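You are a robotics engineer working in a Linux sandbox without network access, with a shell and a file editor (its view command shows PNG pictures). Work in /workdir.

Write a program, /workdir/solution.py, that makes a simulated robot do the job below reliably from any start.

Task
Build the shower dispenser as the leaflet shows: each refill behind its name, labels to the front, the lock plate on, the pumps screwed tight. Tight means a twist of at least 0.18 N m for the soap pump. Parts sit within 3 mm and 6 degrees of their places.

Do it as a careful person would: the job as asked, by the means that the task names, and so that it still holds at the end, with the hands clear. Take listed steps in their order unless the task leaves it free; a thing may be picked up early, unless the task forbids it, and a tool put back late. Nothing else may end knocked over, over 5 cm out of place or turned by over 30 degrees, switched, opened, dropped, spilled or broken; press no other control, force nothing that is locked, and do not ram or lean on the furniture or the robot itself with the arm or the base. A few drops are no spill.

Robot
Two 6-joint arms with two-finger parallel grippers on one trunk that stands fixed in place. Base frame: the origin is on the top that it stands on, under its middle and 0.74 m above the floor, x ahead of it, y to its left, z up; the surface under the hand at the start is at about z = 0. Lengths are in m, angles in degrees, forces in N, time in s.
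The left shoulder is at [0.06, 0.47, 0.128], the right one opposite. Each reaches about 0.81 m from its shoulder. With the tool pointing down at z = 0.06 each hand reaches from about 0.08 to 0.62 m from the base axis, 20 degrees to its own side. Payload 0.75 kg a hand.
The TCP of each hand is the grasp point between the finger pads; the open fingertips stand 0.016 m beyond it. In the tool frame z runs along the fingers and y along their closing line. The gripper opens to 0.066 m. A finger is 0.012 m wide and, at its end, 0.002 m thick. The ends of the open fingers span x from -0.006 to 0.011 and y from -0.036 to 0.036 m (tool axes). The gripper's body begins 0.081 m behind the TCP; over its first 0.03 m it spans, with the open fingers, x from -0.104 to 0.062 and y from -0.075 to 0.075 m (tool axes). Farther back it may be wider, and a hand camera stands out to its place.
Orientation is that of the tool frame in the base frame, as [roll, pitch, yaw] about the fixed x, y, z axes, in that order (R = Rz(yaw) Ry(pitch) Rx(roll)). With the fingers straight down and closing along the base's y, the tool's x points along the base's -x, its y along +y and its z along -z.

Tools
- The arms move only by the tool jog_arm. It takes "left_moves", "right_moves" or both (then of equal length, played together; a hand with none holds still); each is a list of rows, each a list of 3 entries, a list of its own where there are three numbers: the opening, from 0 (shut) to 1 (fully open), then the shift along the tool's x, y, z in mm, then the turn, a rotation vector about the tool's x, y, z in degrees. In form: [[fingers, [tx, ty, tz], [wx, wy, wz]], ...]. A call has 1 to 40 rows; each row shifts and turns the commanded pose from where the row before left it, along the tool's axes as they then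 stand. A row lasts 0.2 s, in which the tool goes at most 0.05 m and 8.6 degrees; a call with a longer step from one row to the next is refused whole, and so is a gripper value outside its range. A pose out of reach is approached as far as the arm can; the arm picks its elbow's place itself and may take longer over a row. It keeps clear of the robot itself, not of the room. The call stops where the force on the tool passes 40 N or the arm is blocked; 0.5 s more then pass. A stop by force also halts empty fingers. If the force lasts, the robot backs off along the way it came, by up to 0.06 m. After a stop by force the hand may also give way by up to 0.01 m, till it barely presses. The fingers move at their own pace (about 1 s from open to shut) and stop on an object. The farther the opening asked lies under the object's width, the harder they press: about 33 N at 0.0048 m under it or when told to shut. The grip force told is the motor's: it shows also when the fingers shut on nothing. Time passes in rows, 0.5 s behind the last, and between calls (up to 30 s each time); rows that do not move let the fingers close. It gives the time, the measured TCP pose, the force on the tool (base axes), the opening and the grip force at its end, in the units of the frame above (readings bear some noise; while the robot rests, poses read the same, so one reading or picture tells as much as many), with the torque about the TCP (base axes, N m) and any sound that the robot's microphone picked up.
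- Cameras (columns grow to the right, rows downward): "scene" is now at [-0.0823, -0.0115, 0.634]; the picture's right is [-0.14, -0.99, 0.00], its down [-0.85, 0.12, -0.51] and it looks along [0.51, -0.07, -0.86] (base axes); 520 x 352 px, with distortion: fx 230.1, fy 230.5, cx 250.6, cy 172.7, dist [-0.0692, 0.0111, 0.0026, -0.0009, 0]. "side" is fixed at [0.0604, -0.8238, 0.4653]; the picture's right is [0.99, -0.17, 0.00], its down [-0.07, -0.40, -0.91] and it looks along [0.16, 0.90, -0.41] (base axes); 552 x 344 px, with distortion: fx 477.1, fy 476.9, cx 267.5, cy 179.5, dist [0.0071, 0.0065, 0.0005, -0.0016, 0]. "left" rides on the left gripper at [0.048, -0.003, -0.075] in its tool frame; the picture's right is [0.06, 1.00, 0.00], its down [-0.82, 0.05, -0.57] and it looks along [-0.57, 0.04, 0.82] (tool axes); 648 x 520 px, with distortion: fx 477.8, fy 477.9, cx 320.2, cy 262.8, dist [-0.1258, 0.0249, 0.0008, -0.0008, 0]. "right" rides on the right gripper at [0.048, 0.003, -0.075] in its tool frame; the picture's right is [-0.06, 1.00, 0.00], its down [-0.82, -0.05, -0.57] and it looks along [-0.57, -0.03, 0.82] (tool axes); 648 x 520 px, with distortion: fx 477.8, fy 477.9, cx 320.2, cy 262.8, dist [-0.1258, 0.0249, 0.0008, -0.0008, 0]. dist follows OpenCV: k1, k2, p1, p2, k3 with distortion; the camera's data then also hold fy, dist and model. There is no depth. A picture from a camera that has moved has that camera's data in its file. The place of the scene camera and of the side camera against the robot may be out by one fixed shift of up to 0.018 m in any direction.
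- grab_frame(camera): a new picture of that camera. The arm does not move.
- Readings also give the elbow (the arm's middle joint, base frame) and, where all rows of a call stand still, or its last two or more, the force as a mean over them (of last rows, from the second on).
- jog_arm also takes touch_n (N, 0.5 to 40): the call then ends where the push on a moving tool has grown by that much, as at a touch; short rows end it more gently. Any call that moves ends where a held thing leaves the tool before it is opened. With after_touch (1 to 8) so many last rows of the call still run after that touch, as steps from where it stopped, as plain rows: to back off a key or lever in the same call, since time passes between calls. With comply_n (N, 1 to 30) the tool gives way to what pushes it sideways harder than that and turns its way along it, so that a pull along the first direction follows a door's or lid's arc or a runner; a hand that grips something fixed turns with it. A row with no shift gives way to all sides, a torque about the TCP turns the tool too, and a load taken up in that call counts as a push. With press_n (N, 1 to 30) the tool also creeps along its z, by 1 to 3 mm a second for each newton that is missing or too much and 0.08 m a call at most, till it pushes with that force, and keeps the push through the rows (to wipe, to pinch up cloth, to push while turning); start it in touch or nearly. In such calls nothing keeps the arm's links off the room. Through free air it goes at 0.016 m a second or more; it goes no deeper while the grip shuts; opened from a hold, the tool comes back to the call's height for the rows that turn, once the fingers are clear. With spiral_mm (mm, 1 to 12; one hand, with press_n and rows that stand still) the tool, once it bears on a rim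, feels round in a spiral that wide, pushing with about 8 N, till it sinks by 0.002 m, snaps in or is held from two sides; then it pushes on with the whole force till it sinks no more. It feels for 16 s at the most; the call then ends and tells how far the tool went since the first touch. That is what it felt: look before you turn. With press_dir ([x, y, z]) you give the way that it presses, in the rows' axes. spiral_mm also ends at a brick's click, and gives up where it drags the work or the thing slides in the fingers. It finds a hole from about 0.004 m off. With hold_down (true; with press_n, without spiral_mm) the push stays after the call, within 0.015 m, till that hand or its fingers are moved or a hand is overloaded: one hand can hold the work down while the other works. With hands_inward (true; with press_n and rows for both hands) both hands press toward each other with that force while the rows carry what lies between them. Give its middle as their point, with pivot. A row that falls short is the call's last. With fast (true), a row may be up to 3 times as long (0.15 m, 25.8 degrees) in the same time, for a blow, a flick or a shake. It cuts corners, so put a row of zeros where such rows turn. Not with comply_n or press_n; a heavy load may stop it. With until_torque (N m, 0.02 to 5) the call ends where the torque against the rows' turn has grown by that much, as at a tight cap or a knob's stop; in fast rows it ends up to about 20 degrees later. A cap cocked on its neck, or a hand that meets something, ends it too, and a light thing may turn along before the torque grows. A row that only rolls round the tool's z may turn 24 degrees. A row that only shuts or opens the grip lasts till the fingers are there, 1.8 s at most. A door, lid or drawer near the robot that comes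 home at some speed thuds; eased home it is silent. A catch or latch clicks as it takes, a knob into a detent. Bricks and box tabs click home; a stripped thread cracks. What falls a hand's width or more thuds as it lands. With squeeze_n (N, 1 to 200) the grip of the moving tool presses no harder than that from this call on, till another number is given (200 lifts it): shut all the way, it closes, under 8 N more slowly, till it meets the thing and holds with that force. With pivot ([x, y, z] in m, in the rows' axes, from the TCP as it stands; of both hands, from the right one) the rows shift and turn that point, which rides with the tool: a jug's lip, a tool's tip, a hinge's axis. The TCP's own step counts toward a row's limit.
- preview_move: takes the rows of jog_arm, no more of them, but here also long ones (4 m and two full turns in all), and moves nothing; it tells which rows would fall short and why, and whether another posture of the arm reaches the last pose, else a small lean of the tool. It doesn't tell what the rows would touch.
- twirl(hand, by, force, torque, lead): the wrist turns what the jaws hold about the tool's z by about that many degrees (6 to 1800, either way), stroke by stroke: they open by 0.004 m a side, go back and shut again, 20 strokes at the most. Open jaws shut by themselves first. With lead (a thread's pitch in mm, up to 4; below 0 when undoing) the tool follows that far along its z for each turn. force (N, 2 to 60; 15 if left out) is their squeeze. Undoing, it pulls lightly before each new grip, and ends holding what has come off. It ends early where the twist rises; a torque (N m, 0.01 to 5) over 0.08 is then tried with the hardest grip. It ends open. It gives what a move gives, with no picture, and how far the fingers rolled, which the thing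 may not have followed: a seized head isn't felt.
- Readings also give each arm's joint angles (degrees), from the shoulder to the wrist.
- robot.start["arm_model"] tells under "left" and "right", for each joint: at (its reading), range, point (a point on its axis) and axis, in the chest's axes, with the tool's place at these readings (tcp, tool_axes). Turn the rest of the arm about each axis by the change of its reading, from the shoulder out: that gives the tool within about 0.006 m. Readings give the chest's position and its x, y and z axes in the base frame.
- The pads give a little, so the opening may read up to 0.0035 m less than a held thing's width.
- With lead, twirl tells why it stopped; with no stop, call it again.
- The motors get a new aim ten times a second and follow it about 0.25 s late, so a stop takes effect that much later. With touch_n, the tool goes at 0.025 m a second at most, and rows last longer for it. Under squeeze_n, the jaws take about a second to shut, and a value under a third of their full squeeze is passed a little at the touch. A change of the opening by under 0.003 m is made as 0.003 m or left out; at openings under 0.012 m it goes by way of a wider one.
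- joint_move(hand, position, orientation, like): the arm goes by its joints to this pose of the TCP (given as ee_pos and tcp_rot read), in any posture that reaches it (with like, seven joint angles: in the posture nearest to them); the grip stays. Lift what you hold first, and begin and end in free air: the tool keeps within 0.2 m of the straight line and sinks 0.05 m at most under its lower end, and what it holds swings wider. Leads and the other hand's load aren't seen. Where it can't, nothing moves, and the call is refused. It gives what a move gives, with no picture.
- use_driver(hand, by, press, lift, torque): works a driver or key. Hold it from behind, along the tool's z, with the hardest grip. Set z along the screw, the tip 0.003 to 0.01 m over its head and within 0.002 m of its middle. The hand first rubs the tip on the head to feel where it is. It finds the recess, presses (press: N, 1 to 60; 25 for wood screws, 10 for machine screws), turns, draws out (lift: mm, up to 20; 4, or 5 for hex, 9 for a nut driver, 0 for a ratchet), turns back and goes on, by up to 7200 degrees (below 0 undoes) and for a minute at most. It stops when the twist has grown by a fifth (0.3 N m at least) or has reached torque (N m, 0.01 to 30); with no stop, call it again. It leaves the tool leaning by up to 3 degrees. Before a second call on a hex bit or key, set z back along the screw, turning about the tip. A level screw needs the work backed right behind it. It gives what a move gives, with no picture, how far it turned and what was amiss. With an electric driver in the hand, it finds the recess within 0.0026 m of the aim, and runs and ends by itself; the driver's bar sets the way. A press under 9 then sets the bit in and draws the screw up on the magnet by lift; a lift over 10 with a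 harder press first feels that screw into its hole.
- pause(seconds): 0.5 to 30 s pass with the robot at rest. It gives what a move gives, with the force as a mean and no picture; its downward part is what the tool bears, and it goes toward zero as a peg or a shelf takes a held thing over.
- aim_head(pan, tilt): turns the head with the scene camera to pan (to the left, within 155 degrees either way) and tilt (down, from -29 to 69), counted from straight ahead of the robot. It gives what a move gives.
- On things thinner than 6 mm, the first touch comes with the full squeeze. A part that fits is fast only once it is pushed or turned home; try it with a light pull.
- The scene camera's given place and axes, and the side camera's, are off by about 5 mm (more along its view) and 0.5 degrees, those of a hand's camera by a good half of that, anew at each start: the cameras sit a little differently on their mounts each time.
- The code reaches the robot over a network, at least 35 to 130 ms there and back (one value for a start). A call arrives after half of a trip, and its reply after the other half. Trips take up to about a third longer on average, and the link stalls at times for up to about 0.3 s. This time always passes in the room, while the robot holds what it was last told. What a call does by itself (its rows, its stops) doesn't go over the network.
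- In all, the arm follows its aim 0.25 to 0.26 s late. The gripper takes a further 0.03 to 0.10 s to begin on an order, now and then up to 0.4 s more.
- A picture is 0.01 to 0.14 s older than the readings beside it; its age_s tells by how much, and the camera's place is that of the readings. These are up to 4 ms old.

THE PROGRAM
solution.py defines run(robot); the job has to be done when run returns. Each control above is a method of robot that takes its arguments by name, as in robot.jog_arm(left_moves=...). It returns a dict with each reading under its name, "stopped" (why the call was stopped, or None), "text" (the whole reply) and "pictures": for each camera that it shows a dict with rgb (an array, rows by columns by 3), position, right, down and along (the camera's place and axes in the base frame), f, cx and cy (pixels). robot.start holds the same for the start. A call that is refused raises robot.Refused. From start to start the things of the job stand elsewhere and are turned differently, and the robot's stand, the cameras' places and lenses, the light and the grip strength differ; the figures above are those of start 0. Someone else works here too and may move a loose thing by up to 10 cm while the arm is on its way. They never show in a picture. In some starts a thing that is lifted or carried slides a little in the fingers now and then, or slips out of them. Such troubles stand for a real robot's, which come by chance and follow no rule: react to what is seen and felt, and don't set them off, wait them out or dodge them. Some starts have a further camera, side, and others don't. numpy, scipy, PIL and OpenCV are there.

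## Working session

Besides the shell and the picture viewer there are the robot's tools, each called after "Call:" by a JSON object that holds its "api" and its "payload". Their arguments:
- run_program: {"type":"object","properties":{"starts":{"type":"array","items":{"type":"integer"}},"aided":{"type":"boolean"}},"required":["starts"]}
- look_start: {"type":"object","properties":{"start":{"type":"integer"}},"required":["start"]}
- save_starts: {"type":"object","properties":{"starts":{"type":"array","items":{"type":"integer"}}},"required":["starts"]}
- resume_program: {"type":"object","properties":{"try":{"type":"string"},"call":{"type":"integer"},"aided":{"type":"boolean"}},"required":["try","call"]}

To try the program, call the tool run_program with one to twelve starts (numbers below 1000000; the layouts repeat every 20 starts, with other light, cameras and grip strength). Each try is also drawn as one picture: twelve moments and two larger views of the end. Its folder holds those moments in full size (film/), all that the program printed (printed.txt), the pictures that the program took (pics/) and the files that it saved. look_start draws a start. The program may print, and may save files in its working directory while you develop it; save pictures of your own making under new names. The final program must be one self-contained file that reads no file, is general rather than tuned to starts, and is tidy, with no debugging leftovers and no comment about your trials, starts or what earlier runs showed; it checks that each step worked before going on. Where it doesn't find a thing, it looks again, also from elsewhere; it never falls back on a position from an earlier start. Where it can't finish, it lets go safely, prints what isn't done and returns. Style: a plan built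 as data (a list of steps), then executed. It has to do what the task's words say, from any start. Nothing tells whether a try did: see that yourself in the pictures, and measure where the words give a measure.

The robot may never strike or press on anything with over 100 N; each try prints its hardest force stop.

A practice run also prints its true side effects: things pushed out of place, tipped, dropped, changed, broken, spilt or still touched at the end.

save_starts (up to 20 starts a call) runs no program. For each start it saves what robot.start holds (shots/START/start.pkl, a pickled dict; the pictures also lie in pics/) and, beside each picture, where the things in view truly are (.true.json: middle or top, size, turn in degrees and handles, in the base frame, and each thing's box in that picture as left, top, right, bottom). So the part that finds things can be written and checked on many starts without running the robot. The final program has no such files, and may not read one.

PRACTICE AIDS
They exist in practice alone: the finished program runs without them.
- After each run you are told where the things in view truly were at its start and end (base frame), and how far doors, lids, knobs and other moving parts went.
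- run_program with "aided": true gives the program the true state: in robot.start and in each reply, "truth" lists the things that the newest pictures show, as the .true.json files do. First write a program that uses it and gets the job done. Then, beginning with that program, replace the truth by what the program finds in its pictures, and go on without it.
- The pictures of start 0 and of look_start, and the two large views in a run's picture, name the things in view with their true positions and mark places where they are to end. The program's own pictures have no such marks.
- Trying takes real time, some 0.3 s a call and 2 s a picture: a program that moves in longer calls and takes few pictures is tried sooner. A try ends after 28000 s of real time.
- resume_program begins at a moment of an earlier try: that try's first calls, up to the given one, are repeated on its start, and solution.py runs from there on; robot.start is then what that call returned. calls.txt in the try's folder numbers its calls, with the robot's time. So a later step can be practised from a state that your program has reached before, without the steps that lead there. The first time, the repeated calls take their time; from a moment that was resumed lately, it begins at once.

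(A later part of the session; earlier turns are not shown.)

Call:
{"api": "run_program", "payload": {"starts": [130,131,132,133,134,135,136,137,138,139], "aided": true}}

```text
start 130: the program ran to its end; ended at 39 s after 26 calls; force stops 0; side effects: none; picture: runs/017_start130/film.png
truly, at the start (base frame, m): dispenser holder middle [0.327, -0.021, 0.07], turned -109.0 degrees; shampoo refill middle [0.368, 0.225, 0.06], turned -108.0 degrees; conditioner refill middle [0.233, 0.294, 0.06], turned 41.0 degrees; body wash refill middle [0.287, 0.192, 0.06], turned -88.0 degrees; lock plate middle [0.158, -0.001, 0.019], turned -84.0 degrees; soap pump middle [0.267, -0.307, 0.07], turned 27.0 degrees; soap pump middle [0.324, -0.278, 0.07], turned 27.0 degrees; soap pump middle [0.383, -0.248, 0.07], turned 27.0 degrees; pump stand middle [0.321, -0.27, 0.037], turned -63.0 degrees; plate rest middle [0.158, -0.001, 0.008], turned -84.0 degrees; leaflet middle [0.591, -0.025, 0.133], turned -83.0 degrees
truly, at the end (base frame, m): dispenser holder middle [0.327, -0.021, 0.07], turned -109.0 degrees; shampoo refill middle [0.368, 0.225, 0.06], turned -108.0 degrees; conditioner refill middle [0.233, 0.294, 0.06], turned 41.0 degrees; body wash refill middle [0.287, 0.192, 0.06], turned -88.0 degrees; lock plate middle [0.158, -0.001, 0.019], turned -84.0 degrees; soap pump middle [0.267, -0.307, 0.07], turned 27.0 degrees; soap pump middle [0.324, -0.278, 0.07], turned 27.0 degrees; soap pump middle [0.383, -0.248, 0.07], turned 27.0 degrees; pump stand middle [0.321, -0.27, 0.037], turned -63.0 degrees
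[-16.05 -14.47  95.86  -0.81  98.5   -1.17]
[ 16.21 -14.39  95.28   0.7   98.69   1.42]

start 131: the program ran to its end; ended at 41 s after 26 calls; force stops 0; side effects: none; picture: runs/017_start131/film.png
truly, at the start (base frame, m): dispenser holder middle [0.358, -0.05, 0.07], turned -90.0 degrees; shampoo refill middle [0.396, 0.265, 0.06], turned 11.0 degrees; conditioner refill middle [0.439, 0.371, 0.06], turned 145.0 degrees; body wash refill middle [0.232, 0.204, 0.06], turned -62.0 degrees; lock plate middle [0.211, -0.011, 0.019], turned -71.0 degrees; soap pump middle [0.282, -0.34, 0.07], turned 16.0 degrees; soap pump middle [0.344, -0.322, 0.07], turned 16.0 degrees; soap pump middle [0.407, -0.304, 0.07], turned 16.0 degrees; pump stand middle [0.342, -0.314, 0.037], turned -74.0 degrees; plate rest middle [0.211, -0.011, 0.008], turned -71.0 degrees; leaflet middle [0.61, 0.01, 0.133], turned -79.0 degrees
truly, at the end (base frame, m): dispenser holder middle [0.358, -0.05, 0.07], turned -90.0 degrees; shampoo refill middle [0.396, 0.265, 0.06], turned 11.0 degrees; conditioner refill middle [0.439, 0.371, 0.06], turned 145.0 degrees; body wash refill middle [0.232, 0.204, 0.06], turned -62.0 degrees; lock plate middle [0.211, -0.011, 0.019], turned -71.0 degrees; soap pump middle [0.282, -0.34, 0.07], turned 16.0 degrees; soap pump middle [0.344, -0.322, 0.07], turned 16.0 degrees; soap pump middle [0.407, -0.304, 0.07], turned 16.0 degrees; pump stand middle [0.342, -0.314, 0.037], turned -74.0 degrees
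[-16.   -14.18  95.43  -0.91  98.73  -1.24]
[ 15.9  -14.58  95.57   0.4   98.8    0.87]

start 132: the program ran to its end; ended at 39 s after 26 calls; force stops 0; side effects: none; picture: runs/017_start132/film.png
truly, at the start (base frame, m): dispenser holder middle [0.365, -0.058, 0.07], turned -94.0 degrees; shampoo refill middle [0.356, 0.206, 0.06], turned 34.0 degrees; conditioner refill middle [0.3, 0.33, 0.06], turned -115.0 degrees; body wash refill middle [0.267, 0.224, 0.06], turned 98.0 degrees; lock plate middle [0.188, -0.039, 0.019], turned -66.0 degrees; soap pump middle [0.274, -0.298, 0.07], turned -8.0 degrees; soap pump middle [0.337, -0.307, 0.07], turned -8.0 degrees; soap pump middle [0.403, -0.316, 0.07], turned -8.0 degrees; pump stand middle [0.339, -0.299, 0.037], turned -98.0 degrees; plate rest middle [0.188, -0.039, 0.008], turned -66.0 degrees; leaflet middle [0.646, -0.022, 0.133], turned -87.0 degrees
truly, at the end (base frame, m): dispenser holder middle [0.365, -0.058, 0.07], turned -94.0 degrees; shampoo refill middle [0.356, 0.206, 0.06], turned 34.0 degrees; conditioner refill middle [0.3, 0.33, 0.06], turned -115.0 degrees; body wash refill middle [0.267, 0.224, 0.06], turned 98.0 degrees; lock plate middle [0.188, -0.039, 0.019], turned -66.0 degrees; soap pump middle [0.274, -0.298, 0.07], turned -8.0 degrees; soap pump middle [0.337, -0.307, 0.07], turned -8.0 degrees; soap pump middle [0.403, -0.316, 0.07], turned -8.0 degrees; pump stand middle [0.339, -0.299, 0.037], turned -98.0 degrees
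[-15.78 -14.    95.32  -0.81  98.87  -1.1 ]
[ 16.21 -14.24  95.48   0.31  98.95   1.26]

start 133: the program ran to its end; ended at 40 s after 26 calls; force stops 0; side effects: none; picture: runs/017_start133/film.png
truly, at the start (base frame, m): dispenser holder middle [0.404, -0.056, 0.07], turned 82.0 degrees; shampoo refill middle [0.462, 0.152, 0.06], turned -147.0 degrees; conditioner refill middle [0.374, 0.221, 0.06], turned -8.0 degrees; body wash refill middle [0.239, 0.174, 0.06], turned -70.0 degrees; lock plate middle [0.221, -0.031, 0.019], turned -90.0 degrees; soap pump middle [0.201, -0.28, 0.07], turned -37.0 degrees; soap pump middle [0.252, -0.319, 0.07], turned -37.0 degrees; soap pump middle [0.305, -0.358, 0.07], turned -37.0 degrees; pump stand middle [0.258, -0.313, 0.037], turned -127.0 degrees; plate rest middle [0.221, -0.031, 0.008], turned -90.0 degrees; leaflet middle [0.612, 0.061, 0.133], turned -89.0 degrees
truly, at the end (base frame, m): dispenser holder middle [0.404, -0.056, 0.07], turned 82.0 degrees; shampoo refill middle [0.462, 0.152, 0.06], turned -147.0 degrees; conditioner refill middle [0.374, 0.221, 0.06], turned -8.0 degrees; body wash refill middle [0.239, 0.174, 0.06], turned -70.0 degrees; lock plate middle [0.221, -0.031, 0.019], turned -90.0 degrees; soap pump middle [0.201, -0.28, 0.07], turned -37.0 degrees; soap pump middle [0.252, -0.319, 0.07], turned -37.0 degrees; soap pump middle [0.305, -0.358, 0.07], turned -37.0 degrees; pump stand middle [0.258, -0.313, 0.037], turned -127.0 degrees
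[-15.77 -13.99  95.1   -1.01  99.08  -0.73]
[ 16.18 -14.2   95.46   0.1   98.53   1.29]

start 134: the program ran to its end; ended at 39 s after 26 calls; force stops 0; side effects: none; picture: runs/017_start134/film.png
truly, at the start (base frame, m): dispenser holder middle [0.378, -0.083, 0.07], turned -82.0 degrees; shampoo refill middle [0.388, 0.13, 0.06], turned -101.0 degrees; conditioner refill middle [0.256, 0.245, 0.06], turned -98.0 degrees; body wash refill middle [0.297, 0.143, 0.06], turned -66.0 degrees; lock plate middle [0.195, -0.073, 0.019], turned -72.0 degrees; soap pump middle [0.296, -0.356, 0.07], turned 22.0 degrees; soap pump middle [0.356, -0.332, 0.07], turned 22.0 degrees; soap pump middle [0.417, -0.306, 0.07], turned 22.0 degrees; pump stand middle [0.353, -0.324, 0.037], turned -68.0 degrees; plate rest middle [0.195, -0.073, 0.008], turned -72.0 degrees; leaflet middle [0.618, -0.073, 0.133], turned -101.0 degrees
truly, at the end (base frame, m): dispenser holder middle [0.378, -0.083, 0.07], turned -82.0 degrees; shampoo refill middle [0.388, 0.13, 0.06], turned -101.0 degrees; conditioner refill middle [0.256, 0.245, 0.06], turned -98.0 degrees; body wash refill middle [0.297, 0.143, 0.06], turned -66.0 degrees; lock plate middle [0.195, -0.073, 0.019], turned -72.0 degrees; soap pump middle [0.296, -0.356, 0.07], turned 22.0 degrees; soap pump middle [0.356, -0.332, 0.07], turned 22.0 degrees; soap pump middle [0.417, -0.306, 0.07], turned 22.0 degrees; pump stand middle [0.353, -0.324, 0.037], turned -68.0 degrees; plate rest middle [0.195, -0.073, 0.008], turned -72.0 degrees
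[-15.82 -14.06  95.35  -0.81  98.69  -0.94]
[ 16.16 -14.21  95.38   0.4   98.62   1.32]

start 135: the program ran to its end; ended at 40 s after 26 calls; force stops 0; side effects: none; picture: runs/017_start135/film.png
truly, at the start (base frame, m): dispenser holder middle [0.289, 0.044, 0.07], turned 87.0 degrees; shampoo refill middle [0.333, 0.27, 0.06], turned -84.0 degrees; conditioner refill middle [0.325, 0.349, 0.06], turned -22.0 degrees; body wash refill middle [0.134, 0.232, 0.06], turned -66.0 degrees; lock plate middle [0.159, -0.037, 0.019], turned -105.0 degrees; soap pump middle [0.165, -0.291, 0.07], turned 17.0 degrees; soap pump middle [0.227, -0.272, 0.07], turned 17.0 degrees; soap pump middle [0.354, -0.354, 0.013], turned 144.0 degrees; leaflet middle [0.551, 0.099, 0.133], turned -96.0 degrees; plate rest middle [0.159, -0.037, 0.008], turned -105.0 degrees; pump stand middle [0.225, -0.264, 0.037], turned -73.0 degrees
truly, at the end (base frame, m): dispenser holder middle [0.289, 0.044, 0.07], turned 87.0 degrees; shampoo refill middle [0.333, 0.27, 0.06], turned -84.0 degrees; conditioner refill middle [0.325, 0.349, 0.06], turned -22.0 degrees; body wash refill middle [0.134, 0.232, 0.06], turned -66.0 degrees; lock plate middle [0.159, -0.037, 0.019], turned -105.0 degrees; soap pump middle [0.165, -0.291, 0.07], turned 17.0 degrees; soap pump middle [0.227, -0.272, 0.07], turned 17.0 degrees; soap pump middle [0.354, -0.354, 0.013], turned 144.0 degrees; pump stand middle [0.225, -0.264, 0.037], turned -73.0 degrees; leaflet middle [0.551, 0.099, 0.133], turned -96.0 degrees
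[-16.39 -14.52  95.65  -0.49  98.45  -1.66]
[ 15.48 -14.44  95.92   0.6   98.31   0.87]

start 136: the program ran to its end; ended at 40 s after 26 calls; force stops 0; side effects: none; picture: runs/017_start136/film.png
truly, at the start (base frame, m): dispenser holder middle [0.308, -0.041, 0.07], turned 94.0 degrees; shampoo refill middle [0.354, 0.152, 0.06], turned 0.0 degrees; conditioner refill middle [0.243, 0.344, 0.06], turned 26.0 degrees; body wash refill middle [0.266, 0.195, 0.06], turned -72.0 degrees; lock plate middle [0.17, -0.054, 0.019], turned -103.0 degrees; soap pump middle [0.135, -0.32, 0.07], turned 15.0 degrees; soap pump middle [0.197, -0.304, 0.07], turned 15.0 degrees; soap pump middle [0.261, -0.287, 0.07], turned 15.0 degrees; pump stand middle [0.196, -0.296, 0.037], turned -75.0 degrees; plate rest middle [0.17, -0.054, 0.008], turned -103.0 degrees; leaflet middle [0.578, -0.009, 0.133], turned -87.0 degrees
truly, at the end (base frame, m): dispenser holder middle [0.308, -0.041, 0.07], turned 94.0 degrees; shampoo refill middle [0.354, 0.152, 0.06], turned 0.0 degrees; conditioner refill middle [0.243, 0.344, 0.06], turned 26.0 degrees; body wash refill middle [0.266, 0.195, 0.06], turned -72.0 degrees; lock plate middle [0.17, -0.054, 0.019], turned -103.0 degrees; soap pump middle [0.135, -0.32, 0.07], turned 15.0 degrees; soap pump middle [0.197, -0.304, 0.07], turned 15.0 degrees; soap pump middle [0.261, -0.287, 0.07], turned 15.0 degrees; pump stand middle [0.196, -0.296, 0.037], turned -75.0 degrees
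[-15.99 -14.42  96.02  -0.5   98.19  -1.16]
[ 15.96 -14.24  95.53   0.81  98.6    1.08]

start 137: the program ran to its end; ended at 38 s after 26 calls; force stops 0; side effects: none; picture: runs/017_start137/film.png
truly, at the start (base frame, m): dispenser holder middle [0.299, -0.07, 0.07], turned 92.0 degrees; shampoo refill middle [0.412, 0.08, 0.06], turned -82.0 degrees; conditioner refill middle [0.438, 0.279, 0.06], turned 4.0 degrees; body wash refill middle [0.227, 0.145, 0.06], turned 127.0 degrees; lock plate middle [0.168, -0.086, 0.019], turned -100.0 degrees; soap pump middle [0.187, -0.344, 0.07], turned -18.0 degrees; soap pump middle [0.248, -0.364, 0.07], turned -18.0 degrees; soap pump middle [0.311, -0.384, 0.07], turned -18.0 degrees; pump stand middle [0.251, -0.356, 0.037], turned -108.0 degrees; leaflet middle [0.544, -0.192, 0.133], turned -82.0 degrees; plate rest middle [0.168, -0.086, 0.008], turned -100.0 degrees
truly, at the end (base frame, m): dispenser holder middle [0.299, -0.07, 0.07], turned 92.0 degrees; shampoo refill middle [0.412, 0.08, 0.06], turned -82.0 degrees; conditioner refill middle [0.438, 0.279, 0.06], turned 4.0 degrees; body wash refill middle [0.227, 0.145, 0.06], turned 127.0 degrees; lock plate middle [0.168, -0.086, 0.019], turned -100.0 degrees; soap pump middle [0.187, -0.344, 0.07], turned -18.0 degrees; soap pump middle [0.248, -0.364, 0.07], turned -18.0 degrees; soap pump middle [0.311, -0.384, 0.07], turned -18.0 degrees; pump stand middle [0.251, -0.356, 0.037], turned -108.0 degrees; leaflet middle [0.544, -0.192, 0.133], turned -82.0 degrees; plate rest middle [0.168, -0.086, 0.008], turned -100.0 degrees
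[-15.64 -14.36  95.93  -1.11  98.52  -0.71]
[ 16.28 -14.07  95.13   0.3   98.93   1.72]

start 138: the program ran to its end; ended at 38 s after 26 calls; force stops 0; side effects: none; picture: runs/017_start138/film.png
truly, at the start (base frame, m): dispenser holder middle [0.328, -0.028, 0.07], turned -68.0 degrees; shampoo refill middle [0.387, 0.24, 0.06], turned 124.0 degrees; conditioner refill middle [0.213, 0.327, 0.06], turned -110.0 degrees; body wash refill middle [0.185, 0.188, 0.06], turned -15.0 degrees; lock plate middle [0.156, -0.048, 0.019], turned -73.0 degrees; soap pump middle [0.23, -0.312, 0.07], turned 18.0 degrees; soap pump middle [0.291, -0.293, 0.07], turned 18.0 degrees; soap pump middle [0.354, -0.273, 0.07], turned 18.0 degrees; pump stand middle [0.29, -0.285, 0.037], turned -72.0 degrees; plate rest middle [0.156, -0.048, 0.008], turned -73.0 degrees; leaflet middle [0.569, 0.042, 0.133], turned -93.0 degrees
truly, at the end (base frame, m): dispenser holder middle [0.328, -0.028, 0.07], turned -68.0 degrees; shampoo refill middle [0.387, 0.24, 0.06], turned 124.0 degrees; conditioner refill middle [0.213, 0.327, 0.06], turned -110.0 degrees; body wash refill middle [0.185, 0.188, 0.06], turned -15.0 degrees; lock plate middle [0.156, -0.048, 0.019], turned -73.0 degrees; soap pump middle [0.23, -0.312, 0.07], turned 18.0 degrees; soap pump middle [0.291, -0.293, 0.07], turned 18.0 degrees; soap pump middle [0.354, -0.273, 0.07], turned 18.0 degrees; pump stand middle [0.29, -0.285, 0.037], turned -72.0 degrees
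[-15.8  -14.27  95.59  -1.01  98.66  -0.86]
[ 16.   -14.11  95.3    0.2   98.71   1.13]

start 139: the program ran to its end; ended at 39 s after 26 calls; force stops 0; side effects: none; picture: runs/017_start139/film.png
truly, at the start (base frame, m): dispenser holder middle [0.376, -0.005, 0.07], turned 89.0 degrees; shampoo refill middle [0.368, 0.204, 0.06], turned 169.0 degrees; conditioner refill middle [0.32, 0.368, 0.06], turned -126.0 degrees; body wash refill middle [0.187, 0.263, 0.06], turned -72.0 degrees; lock plate middle [0.264, 0.005, 0.019], turned -83.0 degrees; soap pump middle [0.269, -0.262, 0.07], turned 10.0 degrees; soap pump middle [0.333, -0.25, 0.07], turned 10.0 degrees; soap pump middle [0.398, -0.239, 0.07], turned 10.0 degrees; pump stand middle [0.332, -0.242, 0.037], turned -80.0 degrees; plate rest middle [0.264, 0.005, 0.008], turned -83.0 degrees; leaflet middle [0.608, 0.002, 0.133], turned -91.0 degrees
truly, at the end (base frame, m): dispenser holder middle [0.376, -0.005, 0.07], turned 89.0 degrees; shampoo refill middle [0.368, 0.204, 0.06], turned 169.0 degrees; conditioner refill middle [0.32, 0.368, 0.06], turned -126.0 degrees; body wash refill middle [0.187, 0.263, 0.06], turned -72.0 degrees; lock plate middle [0.264, 0.005, 0.019], turned -83.0 degrees; soap pump middle [0.269, -0.262, 0.07], turned 10.0 degrees; soap pump middle [0.333, -0.25, 0.07], turned 10.0 degrees; soap pump middle [0.398, -0.239, 0.07], turned 10.0 degrees; pump stand middle [0.332, -0.242, 0.037], turned -80.0 degrees
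[-16.28 -14.17  95.47  -0.51  98.68  -1.56]
[ 15.4  -14.4   95.75   0.61  98.74   0.6 ]
```

```bash
cd /workdir && wc -l src/*.py dev/*.py && cat src/a_base.py src/b_shapes.py
```

```text
   137 src/a_base.py
   238 src/b_shapes.py
   152 src/c_vision.py
   122 src/d_world.py
   128 src/f_plan.py
   107 src/g_arm.py
    16 dev/an1.py
    62 dev/ba.py
    34 dev/base0.py
    53 dev/base1.py
     6 dev/build.py
    57 dev/data.py
    28 dev/dbg.py
    39 dev/e1.py
    18 dev/e10.py
    29 dev/e11.py
    32 dev/e2.py
    33 dev/e3.py
    27 dev/e4.py
    20 dev/e5.py
    10 dev/e6.py
    36 dev/e7.py
    12 dev/e8.py
    33 dev/e9.py
    33 dev/err.py
     8 dev/f1.py
    36 dev/f2.py
    45 dev/f3.py
    18 dev/f4.py
    27 dev/kin.py
    37 dev/kin0.py
   882 dev/lib.py
    12 dev/mont.py
    20 dev/ortho.py
    11 dev/t1.py
    47 dev/t2.py
    20 dev/t3.py
    31 dev/t4.py
   161 dev/vis0.py
   114 dev/x0.py
  2931 total
import itertools

import cv2
import numpy as np

# ---------------------------------------------------------------- geometry

X, Y, Z = np.eye(3)
MM = 0.001
DEG = np.pi / 180


def unit(v):
    v = np.asarray(v, float)
    return v / np.maximum(np.linalg.norm(v, axis=-1, keepdims=True), 1e-12)


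def dot(a, b):
    return np.einsum("...i,...i", a, b)


def wrap(angle):
    return (angle + np.pi) % (2 * np.pi) - np.pi


def rot(vector):
    """Rotation matrix of a rotation vector."""
    return cv2.Rodrigues(np.array(vector, float))[0]


def rotvec(R):
    skew = np.array([R[2, 1] - R[1, 2], R[0, 2] - R[2, 0], R[1, 0] - R[0, 1]]) / 2
    if np.trace(R) > 0:
        return unit(skew) * np.arctan2(np.linalg.norm(skew), (np.trace(R) - 1) / 2)
    return cv2.Rodrigues(np.ascontiguousarray(R))[0].ravel()


def pose(p=(0, 0, 0), R=np.eye(3)):
    T = np.eye(4)
    T[:3, :3], T[:3, 3] = R, p
    return T


def turned(vector):
    return pose(R=rot(vector))


def inv(T):
    return pose(-T[:3, 3] @ T[:3, :3], T[:3, :3].T)


def apply(T, points):
    return np.asarray(points) @ T[:3, :3].T + T[:3, 3]


def exp(d):
    """Pose of a shift and a rotation vector."""
    return pose(d[:3], rot(d[3:]))


def log(T):
    return np.r_[T[:3, 3], rotvec(T[:3, :3])]


def adjoint(T):
    """Takes a small motion from the frame T to the frame that T is given in."""
    A = np.zeros((6, 6))
    A[:3, :3] = A[3:, 3:] = T[:3, :3]
    A[:3, 3:] = np.cross(T[:3, 3], T[:3, :3].T).T
    return A


def raised(T, height):
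    return pose(height * Z) @ T


def heading(R):
    """The part of a rotation that turns about z."""
    return np.arctan2(R[1, 0] - R[0, 1], R[0, 0] + R[1, 1])


def angle_between(a, b):
    return np.arccos(np.clip(dot(a, b), -1, 1))


def spread(x, y, z, rx, ry, rz):
    """Standard deviations of a pose, given in mm and degrees."""
    return np.array([x * MM, y * MM, z * MM, rx * DEG, ry * DEG, rz * DEG])


# ---------------------------------------------------------------- arm kinematics

DOWN = turned(np.pi * Y)
UPPER_ARM = np.array([0.0595, 0, 0.300])
FOREARM = 0.300
WRIST_TO_TCP = 0.1997
JOINT_RANGE = DEG * np.array([[-170, 170], [-100, 66], [25, 165], [-165, 165], [15, 121], [-169, 169]])
SHOULDER = {"left": np.array([0.06, 0.47, 0.128]), "right": np.array([0.06, -0.47, 0.128])}


def chain(side, q):
    """The tool's pose, the joints' axes and a point on each axis."""
    R, axes = np.eye(3), []
    turns = []
    for axis, angle in zip((Z, Y, Y, Z, Y, Z), q):
        axes.append(R @ axis)
        R = R @ rot(axis * angle)
        turns.append(R)
    shoulder = SHOULDER[side]
    elbow = shoulder + turns[1] @ UPPER_ARM
    wrist = elbow + FOREARM * turns[2][:, 2]
    points = [shoulder, shoulder, elbow, wrist, wrist, wrist]
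    return pose(wrist + WRIST_TO_TCP * R[:, 2], R), np.array(axes), np.array(points)


def forward(side, q):
    return chain(side, q)[0]


def inverse(side, T):
    """Joint angles, elbow up; the elbow comes out straight where T is out of reach."""
    wrist = T[:3, 3] - WRIST_TO_TCP * T[:3, 2] - SHOULDER[side]
    upper, crank = np.linalg.norm(UPPER_ARM), np.arctan2(UPPER_ARM[0], UPPER_ARM[2])
    bend = np.arccos(np.clip((wrist @ wrist - upper ** 2 - FOREARM ** 2) / (2 * upper * FOREARM), -1, 1))
    waist = np.arctan2(wrist[1], wrist[0])
    lift = (np.arctan2(np.hypot(*wrist[:2]), wrist[2]) - crank
            - np.arctan2(FOREARM * np.sin(bend), upper + FOREARM * np.cos(bend)))
    M = (rot(Z * waist) @ rot(Y * (lift + bend + crank))).T @ T[:3, :3]
    return np.array([waist, lift, bend + crank, np.arctan2(M[1, 2], M[0, 2]),
                     np.arccos(np.clip(M[2, 2], -1, 1)), np.arctan2(M[2, 1], -M[2, 0])])


def room_in_joints(q):
    """How far the joints are from their limits; below 0 beyond them."""
    return min((q - JOINT_RANGE[:, 0]).min(), (JOINT_RANGE[:, 1] - q).min())


# ---------------------------------------------------------------- shapes of the things (mm)

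OUTLINE, CREASE, MARK = range(3)
ANY = np.zeros(3)
DARK = -unit([1, 1, 1])
CREAM = unit([1, 0.45, -0.2])


class Shape:
    """Edge samples to match in pictures, and solids that hide things and are to be avoided.

    An edge sample has a place, a direction, the normals of its two faces, a rounding radius
    and a tint: the way in which the colour inside the edge differs from the one outside.
    """

    def __init__(self, tint):
        self.tint, self.table, self.boxes, self.cylinders = tint, np.zeros((0, 18)), [], []

    def edge(self, points, along, normal_a, normal_b, kind, radius=0, tint=None, weight=1):
        columns = (points * MM, along, normal_a, normal_b, self.tint if tint is None else tint,
                   (kind, radius * MM, weight))
        self.table = np.r_[self.table, np.hstack([np.broadcast_to(c, points.shape) for c in columns])]

    def line(self, a, b, normal_a, normal_b, kind, count, **more):
        a, b = np.array(a, float), np.array(b, float)
        shares = (np.arange(count)[:, None] + 0.5) / max(count, 1)
        self.edge(a + shares * (b - a), unit(b - a), normal_a, normal_b, kind, **more)

    def ring(self, centre, size, up, kind, count, **more):
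        angles = (np.arange(count) + 0.5) * 2 * np.pi / count
        out = np.c_[np.cos(angles), np.sin(angles), np.zeros(count)]
        self.edge(centre + size * out, np.cross(Z, out), up * Z, out, kind, **more)

    def patch(self, centre, u, v, normal, counts, **more):
        for (a, b), count, sign in ((s, n, k) for s, n in zip(((u, v), (v, u)), counts) for k in (-1, 1)):
            middle = centre + sign * b
            self.line(middle - 0.9 * a, middle + 0.9 * a, normal, sign * unit(b), MARK, count, **more)

    def rod(self, x, radius, bottom, top, count, trim=(1, 1), **more):
        self.cylinders.append(np.array([x, radius, bottom, top]) * MM)
        for a, b in ((X, Y), (Y, -X), (-X, -Y), (-Y, X)):
            self.line((x, 0, bottom + trim[0]), (x, 0, top - trim[1]), a, b, OUTLINE, count, radius=radius, **more)

    def box(self, low, high, counts=(0, 0, 0), kind=CREASE, radii=(0, 0, 0), trim=0, underside=True, **more):
        low, high, axes = np.array(low, float), np.array(high, float), np.eye(3)
        self.boxes.append((low * MM, high * MM, max(radii) * MM))
        for i, sj, sk in itertools.product(range(3), (-1, 1), (-1, 1)):
            j, k = (i + 1) % 3, (i + 2) % 3
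            normal_a, normal_b = sj * axes[j], sk * axes[k]
            if underside or normal_a[2] + normal_b[2] >= 0:
                middle = (low + high) / 2 + (normal_a + normal_b) * ((high - low) / 2 - radii[i])
                half = axes[i] * ((high - low)[i] / 2 - max(trim, radii[j], radii[k]))
                self.line(middle - half, middle + half, normal_a, normal_b, kind, counts[i], radius=radii[i], **more)

    def edges(self, eye):
        """Edge points as seen from eye, with their outward direction and whether they show."""
        centre, along, normal_a, normal_b, tint = np.hsplit(self.table[:, :15], 5)
        kind, radius, weight = self.table[:, 15:].T
        across = eye - centre - dot(eye - centre, along)[:, None] * along
        out = np.cross(along, unit(across))
        out *= np.where(dot(out, normal_a + normal_b) < 0, -1, 1)[:, None]
        sine = np.minimum(radius / np.maximum(np.linalg.norm(across, axis=1), 1e-6), 0.9)[:, None]
        out = out * np.sqrt(1 - sine ** 2) + unit(across) * sine
        points = centre + radius[:, None] * out
        sight = unit(eye - points)
        face_a, face_b = dot(sight, normal_a), dot(sight, normal_b)
        outline, mark = face_a * face_b < 0, kind == MARK
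        shows = np.select([kind == OUTLINE, mark], [outline, face_a > 0.15], np.maximum(face_a, face_b) > 0.03)
        off_surface = np.where(mark[:, None], normal_a, np.where(outline[:, None], out, normal_a + normal_b))
        plain = outline | mark
        return {"points": points, "along": along, "out": np.where(mark[:, None], normal_b, out),
                "probe": points + 1.2 * MM * off_surface, "tint": tint * plain[:, None],
                "weight": weight * np.where(plain, 1, 0.5), "shows": shows & (abs(dot(sight, along)) < 0.98)}

    def hides(self, points, eye):
        """Which points have a solid between them and the eye."""
        ray = eye - points + 1e-9
        hidden = np.zeros(len(points), bool)
        for low, high, radius in self.boxes:
            inset = 0.3 * radius * (X + Y)
            a, b = (low + inset - points) / ray, (high - inset - points) / ray
            hidden |= np.maximum(np.minimum(a, b).max(1), 0) < np.minimum(np.maximum(a, b).min(1), 1)
        for x, radius, bottom, top in self.cylinders:
            start, flat = points[:, :2] - (x, 0), ray[:, :2]
            square = dot(flat, flat)
            middle = -dot(start, flat) / square
            half = np.sqrt(np.maximum(middle ** 2 - (dot(start, start) - radius ** 2) / square, 0))
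            a, b = (bottom - points[:, 2]) / ray[:, 2], (top - points[:, 2]) / ray[:, 2]
            hidden |= (np.maximum(np.maximum(middle - half, np.minimum(a, b)), 0)
                       < np.minimum(np.minimum(middle + half, np.maximum(a, b)), 1))
        return hidden

    def near(self, points, margin):
        """Which points lie within a margin of the box round all solids."""
        corners = [corner for box in self.boxes for corner in box[:2]]
        corners += [c for x, r, bottom, top in self.cylinders for c in ((x - r, -r, bottom), (x + r, r, top))]
        return ((points > np.min(corners, 0) - margin) & (points < np.max(corners, 0) + margin)).all(-1)

    def distance(self, points):
        """Signed distance of points from the solids."""
        gaps = [(abs(points - (low + high) / 2) - (high - low) / 2 + radius, radius)
                for low, high, radius in self.boxes]
        gaps += [(np.c_[np.hypot(points[:, 0] - x, points[:, 1]) - radius,
                        abs(points[:, 2] - (bottom + top) / 2) - (top - bottom) / 2], 0)
                 for x, radius, bottom, top in self.cylinders]
        return np.min([np.linalg.norm(np.maximum(gap, 0), axis=1) + np.minimum(gap.max(1), 0) - radius
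                       for gap, radius in gaps], axis=0)


PITCH = 80
POST = 128
POCKET_FLOOR = 14
POST_SHOULDER = 113.6
NECK_TOP = 119
REFILLS = {
    "shampoo": {"pocket": -PITCH, "tint": unit([1, -0.1, -0.8]), "sign": unit([1, 0.3, -0.2])},
    "conditioner": {"pocket": 0, "tint": CREAM, "sign": unit([1, 1, 1])},
    "body wash": {"pocket": PITCH, "tint": unit([-0.6, 0.45, -0.7]), "sign": unit([-0.3, 1, 0.2])},
}


def holder_shape():
    shape = Shape(DARK)
    shape.box((-144.7, -42, 3), (144.7, 42, 39.75), (50, 16, 6), trim=3)
    shape.boxes[0][1][2] = 38.2 * MM
    for refill in REFILLS.values():
        shape.patch((refill["pocket"], 0, 38.2), 24.65 * X, 24.65 * Y, Z, (8, 8))
        shape.patch((refill["pocket"], -42, 20.75), 35 * X, 12.8 * Z, -Y, (8, 3), tint=refill["sign"])
    for x in (-POST, POST):
        shape.rod(x, 6.95, 39.75, POST_SHOULDER, 12, trim=(10, 2), tint=ANY)
        shape.rod(x, 4, POST_SHOULDER, 137, 5, trim=(2, 1), tint=ANY)
        shape.ring((x, 0, POST_SHOULDER), 6.95, 1, CREASE, 12, tint=ANY, weight=0.5)
    return shape


def bottle_shape(name):
    shape = Shape(REFILLS[name]["tint"])
    shape.box((-23.9, -23.9, -0.5), (23.9, 23.9, 99.6), (10, 10, 22), OUTLINE, (4, 4, 6.7))
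    shape.rod(0, 10.4, 99.6, NECK_TOP, 5, trim=(3, 2), tint=ANY, weight=0.5)
    shape.ring((0, 0, NECK_TOP), 10.4, 1, OUTLINE, 24, tint=ANY, weight=0.5)
    shape.ring((0, 0, 118), 7.3, 1, MARK, 20, tint=DARK)
    return shape


def plate_shape():
    shape = Shape(ANY)
    shape.box((-139.8, -20.7, 0), (139.8, 20.7, 6), (50, 8, 0), trim=2, underside=False)
    for x, size, count in ((0, 13, 24), (PITCH, 13, 24), (-PITCH, 13, 24), (POST, 5, 12), (-POST, 5, 12)):
        shape.ring((x, 0, 6), size, 1, MARK, count)
    return shape


def pump_shape():
    shape = Shape(DARK)
    for radius, bottom, top, count in ((15.4, 75.3, 92.7, 32), (10.3, 105.3, 114.9, 24)):
        shape.rod(0, radius, bottom, top, 6)
        shape.ring((0, 0, bottom), radius, -1, OUTLINE, count)
        shape.ring((0, 0, top), radius, 1, OUTLINE, count)
    shape.box((-4.3, -28.7, 108.9), (4.3, -9, 115.2), (3, 7, 2), OUTLINE, (1, 1, 1))
    shape.rod(0, 3, 0, 75.3, 14, trim=(2, 12), tint=-DARK)
    shape.ring((0, 0, 0), 3, -1, OUTLINE, 8, tint=-DARK)
    return shape


def stand_shape():
    shape = Shape(CREAM)
    shape.box((-21.75, -84.8, 7), (21.75, 84.8, 74), (8, 30, 12), trim=3, underside=False)
    shape.box((-45, -90, 0), (45, 90, 7), (14, 30, 0), OUTLINE, trim=8, underside=False)
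    return shape


def finger_shape(opening):
    """The outline of both fingers, in the tool's frame."""
    shape = Shape(DARK)
    for sign in (-1, 1):
        for a, b, out, count in (((8, -0.05, 15.85), (0.5, -0.13, 15.7), -Y, 8),
                                 ((8.8, 2.67, 13.8), (13.52, 13.21, -10), X, 16),
                                 ((-3.54, 0.43, 10), (-18.14, 4.53, -30), -Y, 16)):
            a, b, out = (v * (1, sign, 1) for v in (a + opening / MM / 2 * Y, b + opening / MM / 2 * Y, out))
            shape.line(a, b, unit(X - Z), out, MARK, count)
    return shape


FINGER_HULLS = MM * np.array([
    [(9, 0, 16), (8.4, 2, 16), (-1, 0, 16), (20, 27, -42), (-24, 6, -46), (-24, 45, -46)],
    [(19, 4, -33), (19, 60, -33), (-10, 4, -30), (-24, 6, -46), (-24, 60, -46), (10, 60, -50)]])


def plain_shape(boxes=(), rods=()):
    shape = Shape(ANY)
    for low, high in boxes:
        shape.box(low, high)
    for x, radius, bottom, top in rods:
        shape.rod(x, radius, bottom, top, 0)
    return shape


ARM_BASE = plain_shape([((-190, -50, 0), (0, 50, 60))], [(0, 95, 0, 45), (0, 55, 45, 170)])
FIXTURES = {
    "mast": ((0, 0, 0), plain_shape(rods=[(0, 50, 0, 110), (-25, 40, 110, 250), (-65, 42, 250, 400)])),
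    "left base": (SHOULDER["left"] * (1, 1, 0), ARM_BASE),
    "right base": (SHOULDER["right"] * (1, 1, 0), ARM_BASE),
    "left wall": ((0, 0.59, 0), plain_shape([((-500, 0, 0), (900, 300, 900))])),
    "right wall": ((0, -0.61, 0), plain_shape([((-500, -300, 0), (900, 0, 900))])),
    "back wall": ((0.63, 0, 0), plain_shape([((0, -900, 0), (300, 900, 900))])),
}


def balls_in_box(low, high, radius):
    """Balls (x, y, z, radius; m) that fill a box given in mm."""
    ticks = [np.linspace(a + radius, b - radius, int(np.ceil((b - a - 2 * radius) / (1.5 * radius))) + 1)
             if b - a > 2 * radius else [(a + b) / 2] for a, b in zip(low, high)]
    return MM * np.array([(*point, radius) for point in itertools.product(*ticks)])


def finger_balls(opening):
    balls = []
    for z in (15, 10, 5, 0, -6, -13, -21, -30, -40, -52, -66):
        share = min((16 - z) / 58, 1)
        inner, outer = 6 * share, 2 + 27 * share
        radius = max((outer - inner) / 2, 1.5)
        balls.append(balls_in_box((-1 - 26 * share, inner, z), (9 + 11 * share, outer, z), radius))
    balls = np.vstack(balls) + (0, opening / 2, 0, 0)
    return np.r_[balls, balls * (1, -1, 1, 1)]


HAND_BALLS = np.vstack([balls_in_box((-26, -77, -112), (18, 77, -76), 18),
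                        balls_in_box((15, -14, -98), (62, 14, -70), 14),
                        balls_in_box((-36, -28, -225), (26, 28, -105), 29),
                        balls_in_box((-108, -24, -142), (-30, 24, -97), 20)])
CARRIED_BALLS = {
    "bottle": np.r_[balls_in_box((-24.5, -24.5, 0), (24.5, 24.5, 100), 10), [[0, 0, 0.11, 0.011]]],
    "plate": balls_in_box((-141, -22, -1), (141, 22, 7), 5),
    "pump": np.r_[balls_in_box((-3, -3, 0), (3, 3, 78), 3), balls_in_box((-15, -15, 75), (15, 15, 116), 10),
                  balls_in_box((-4, -30, 108), (4, -9, 116), 4)],
}
```

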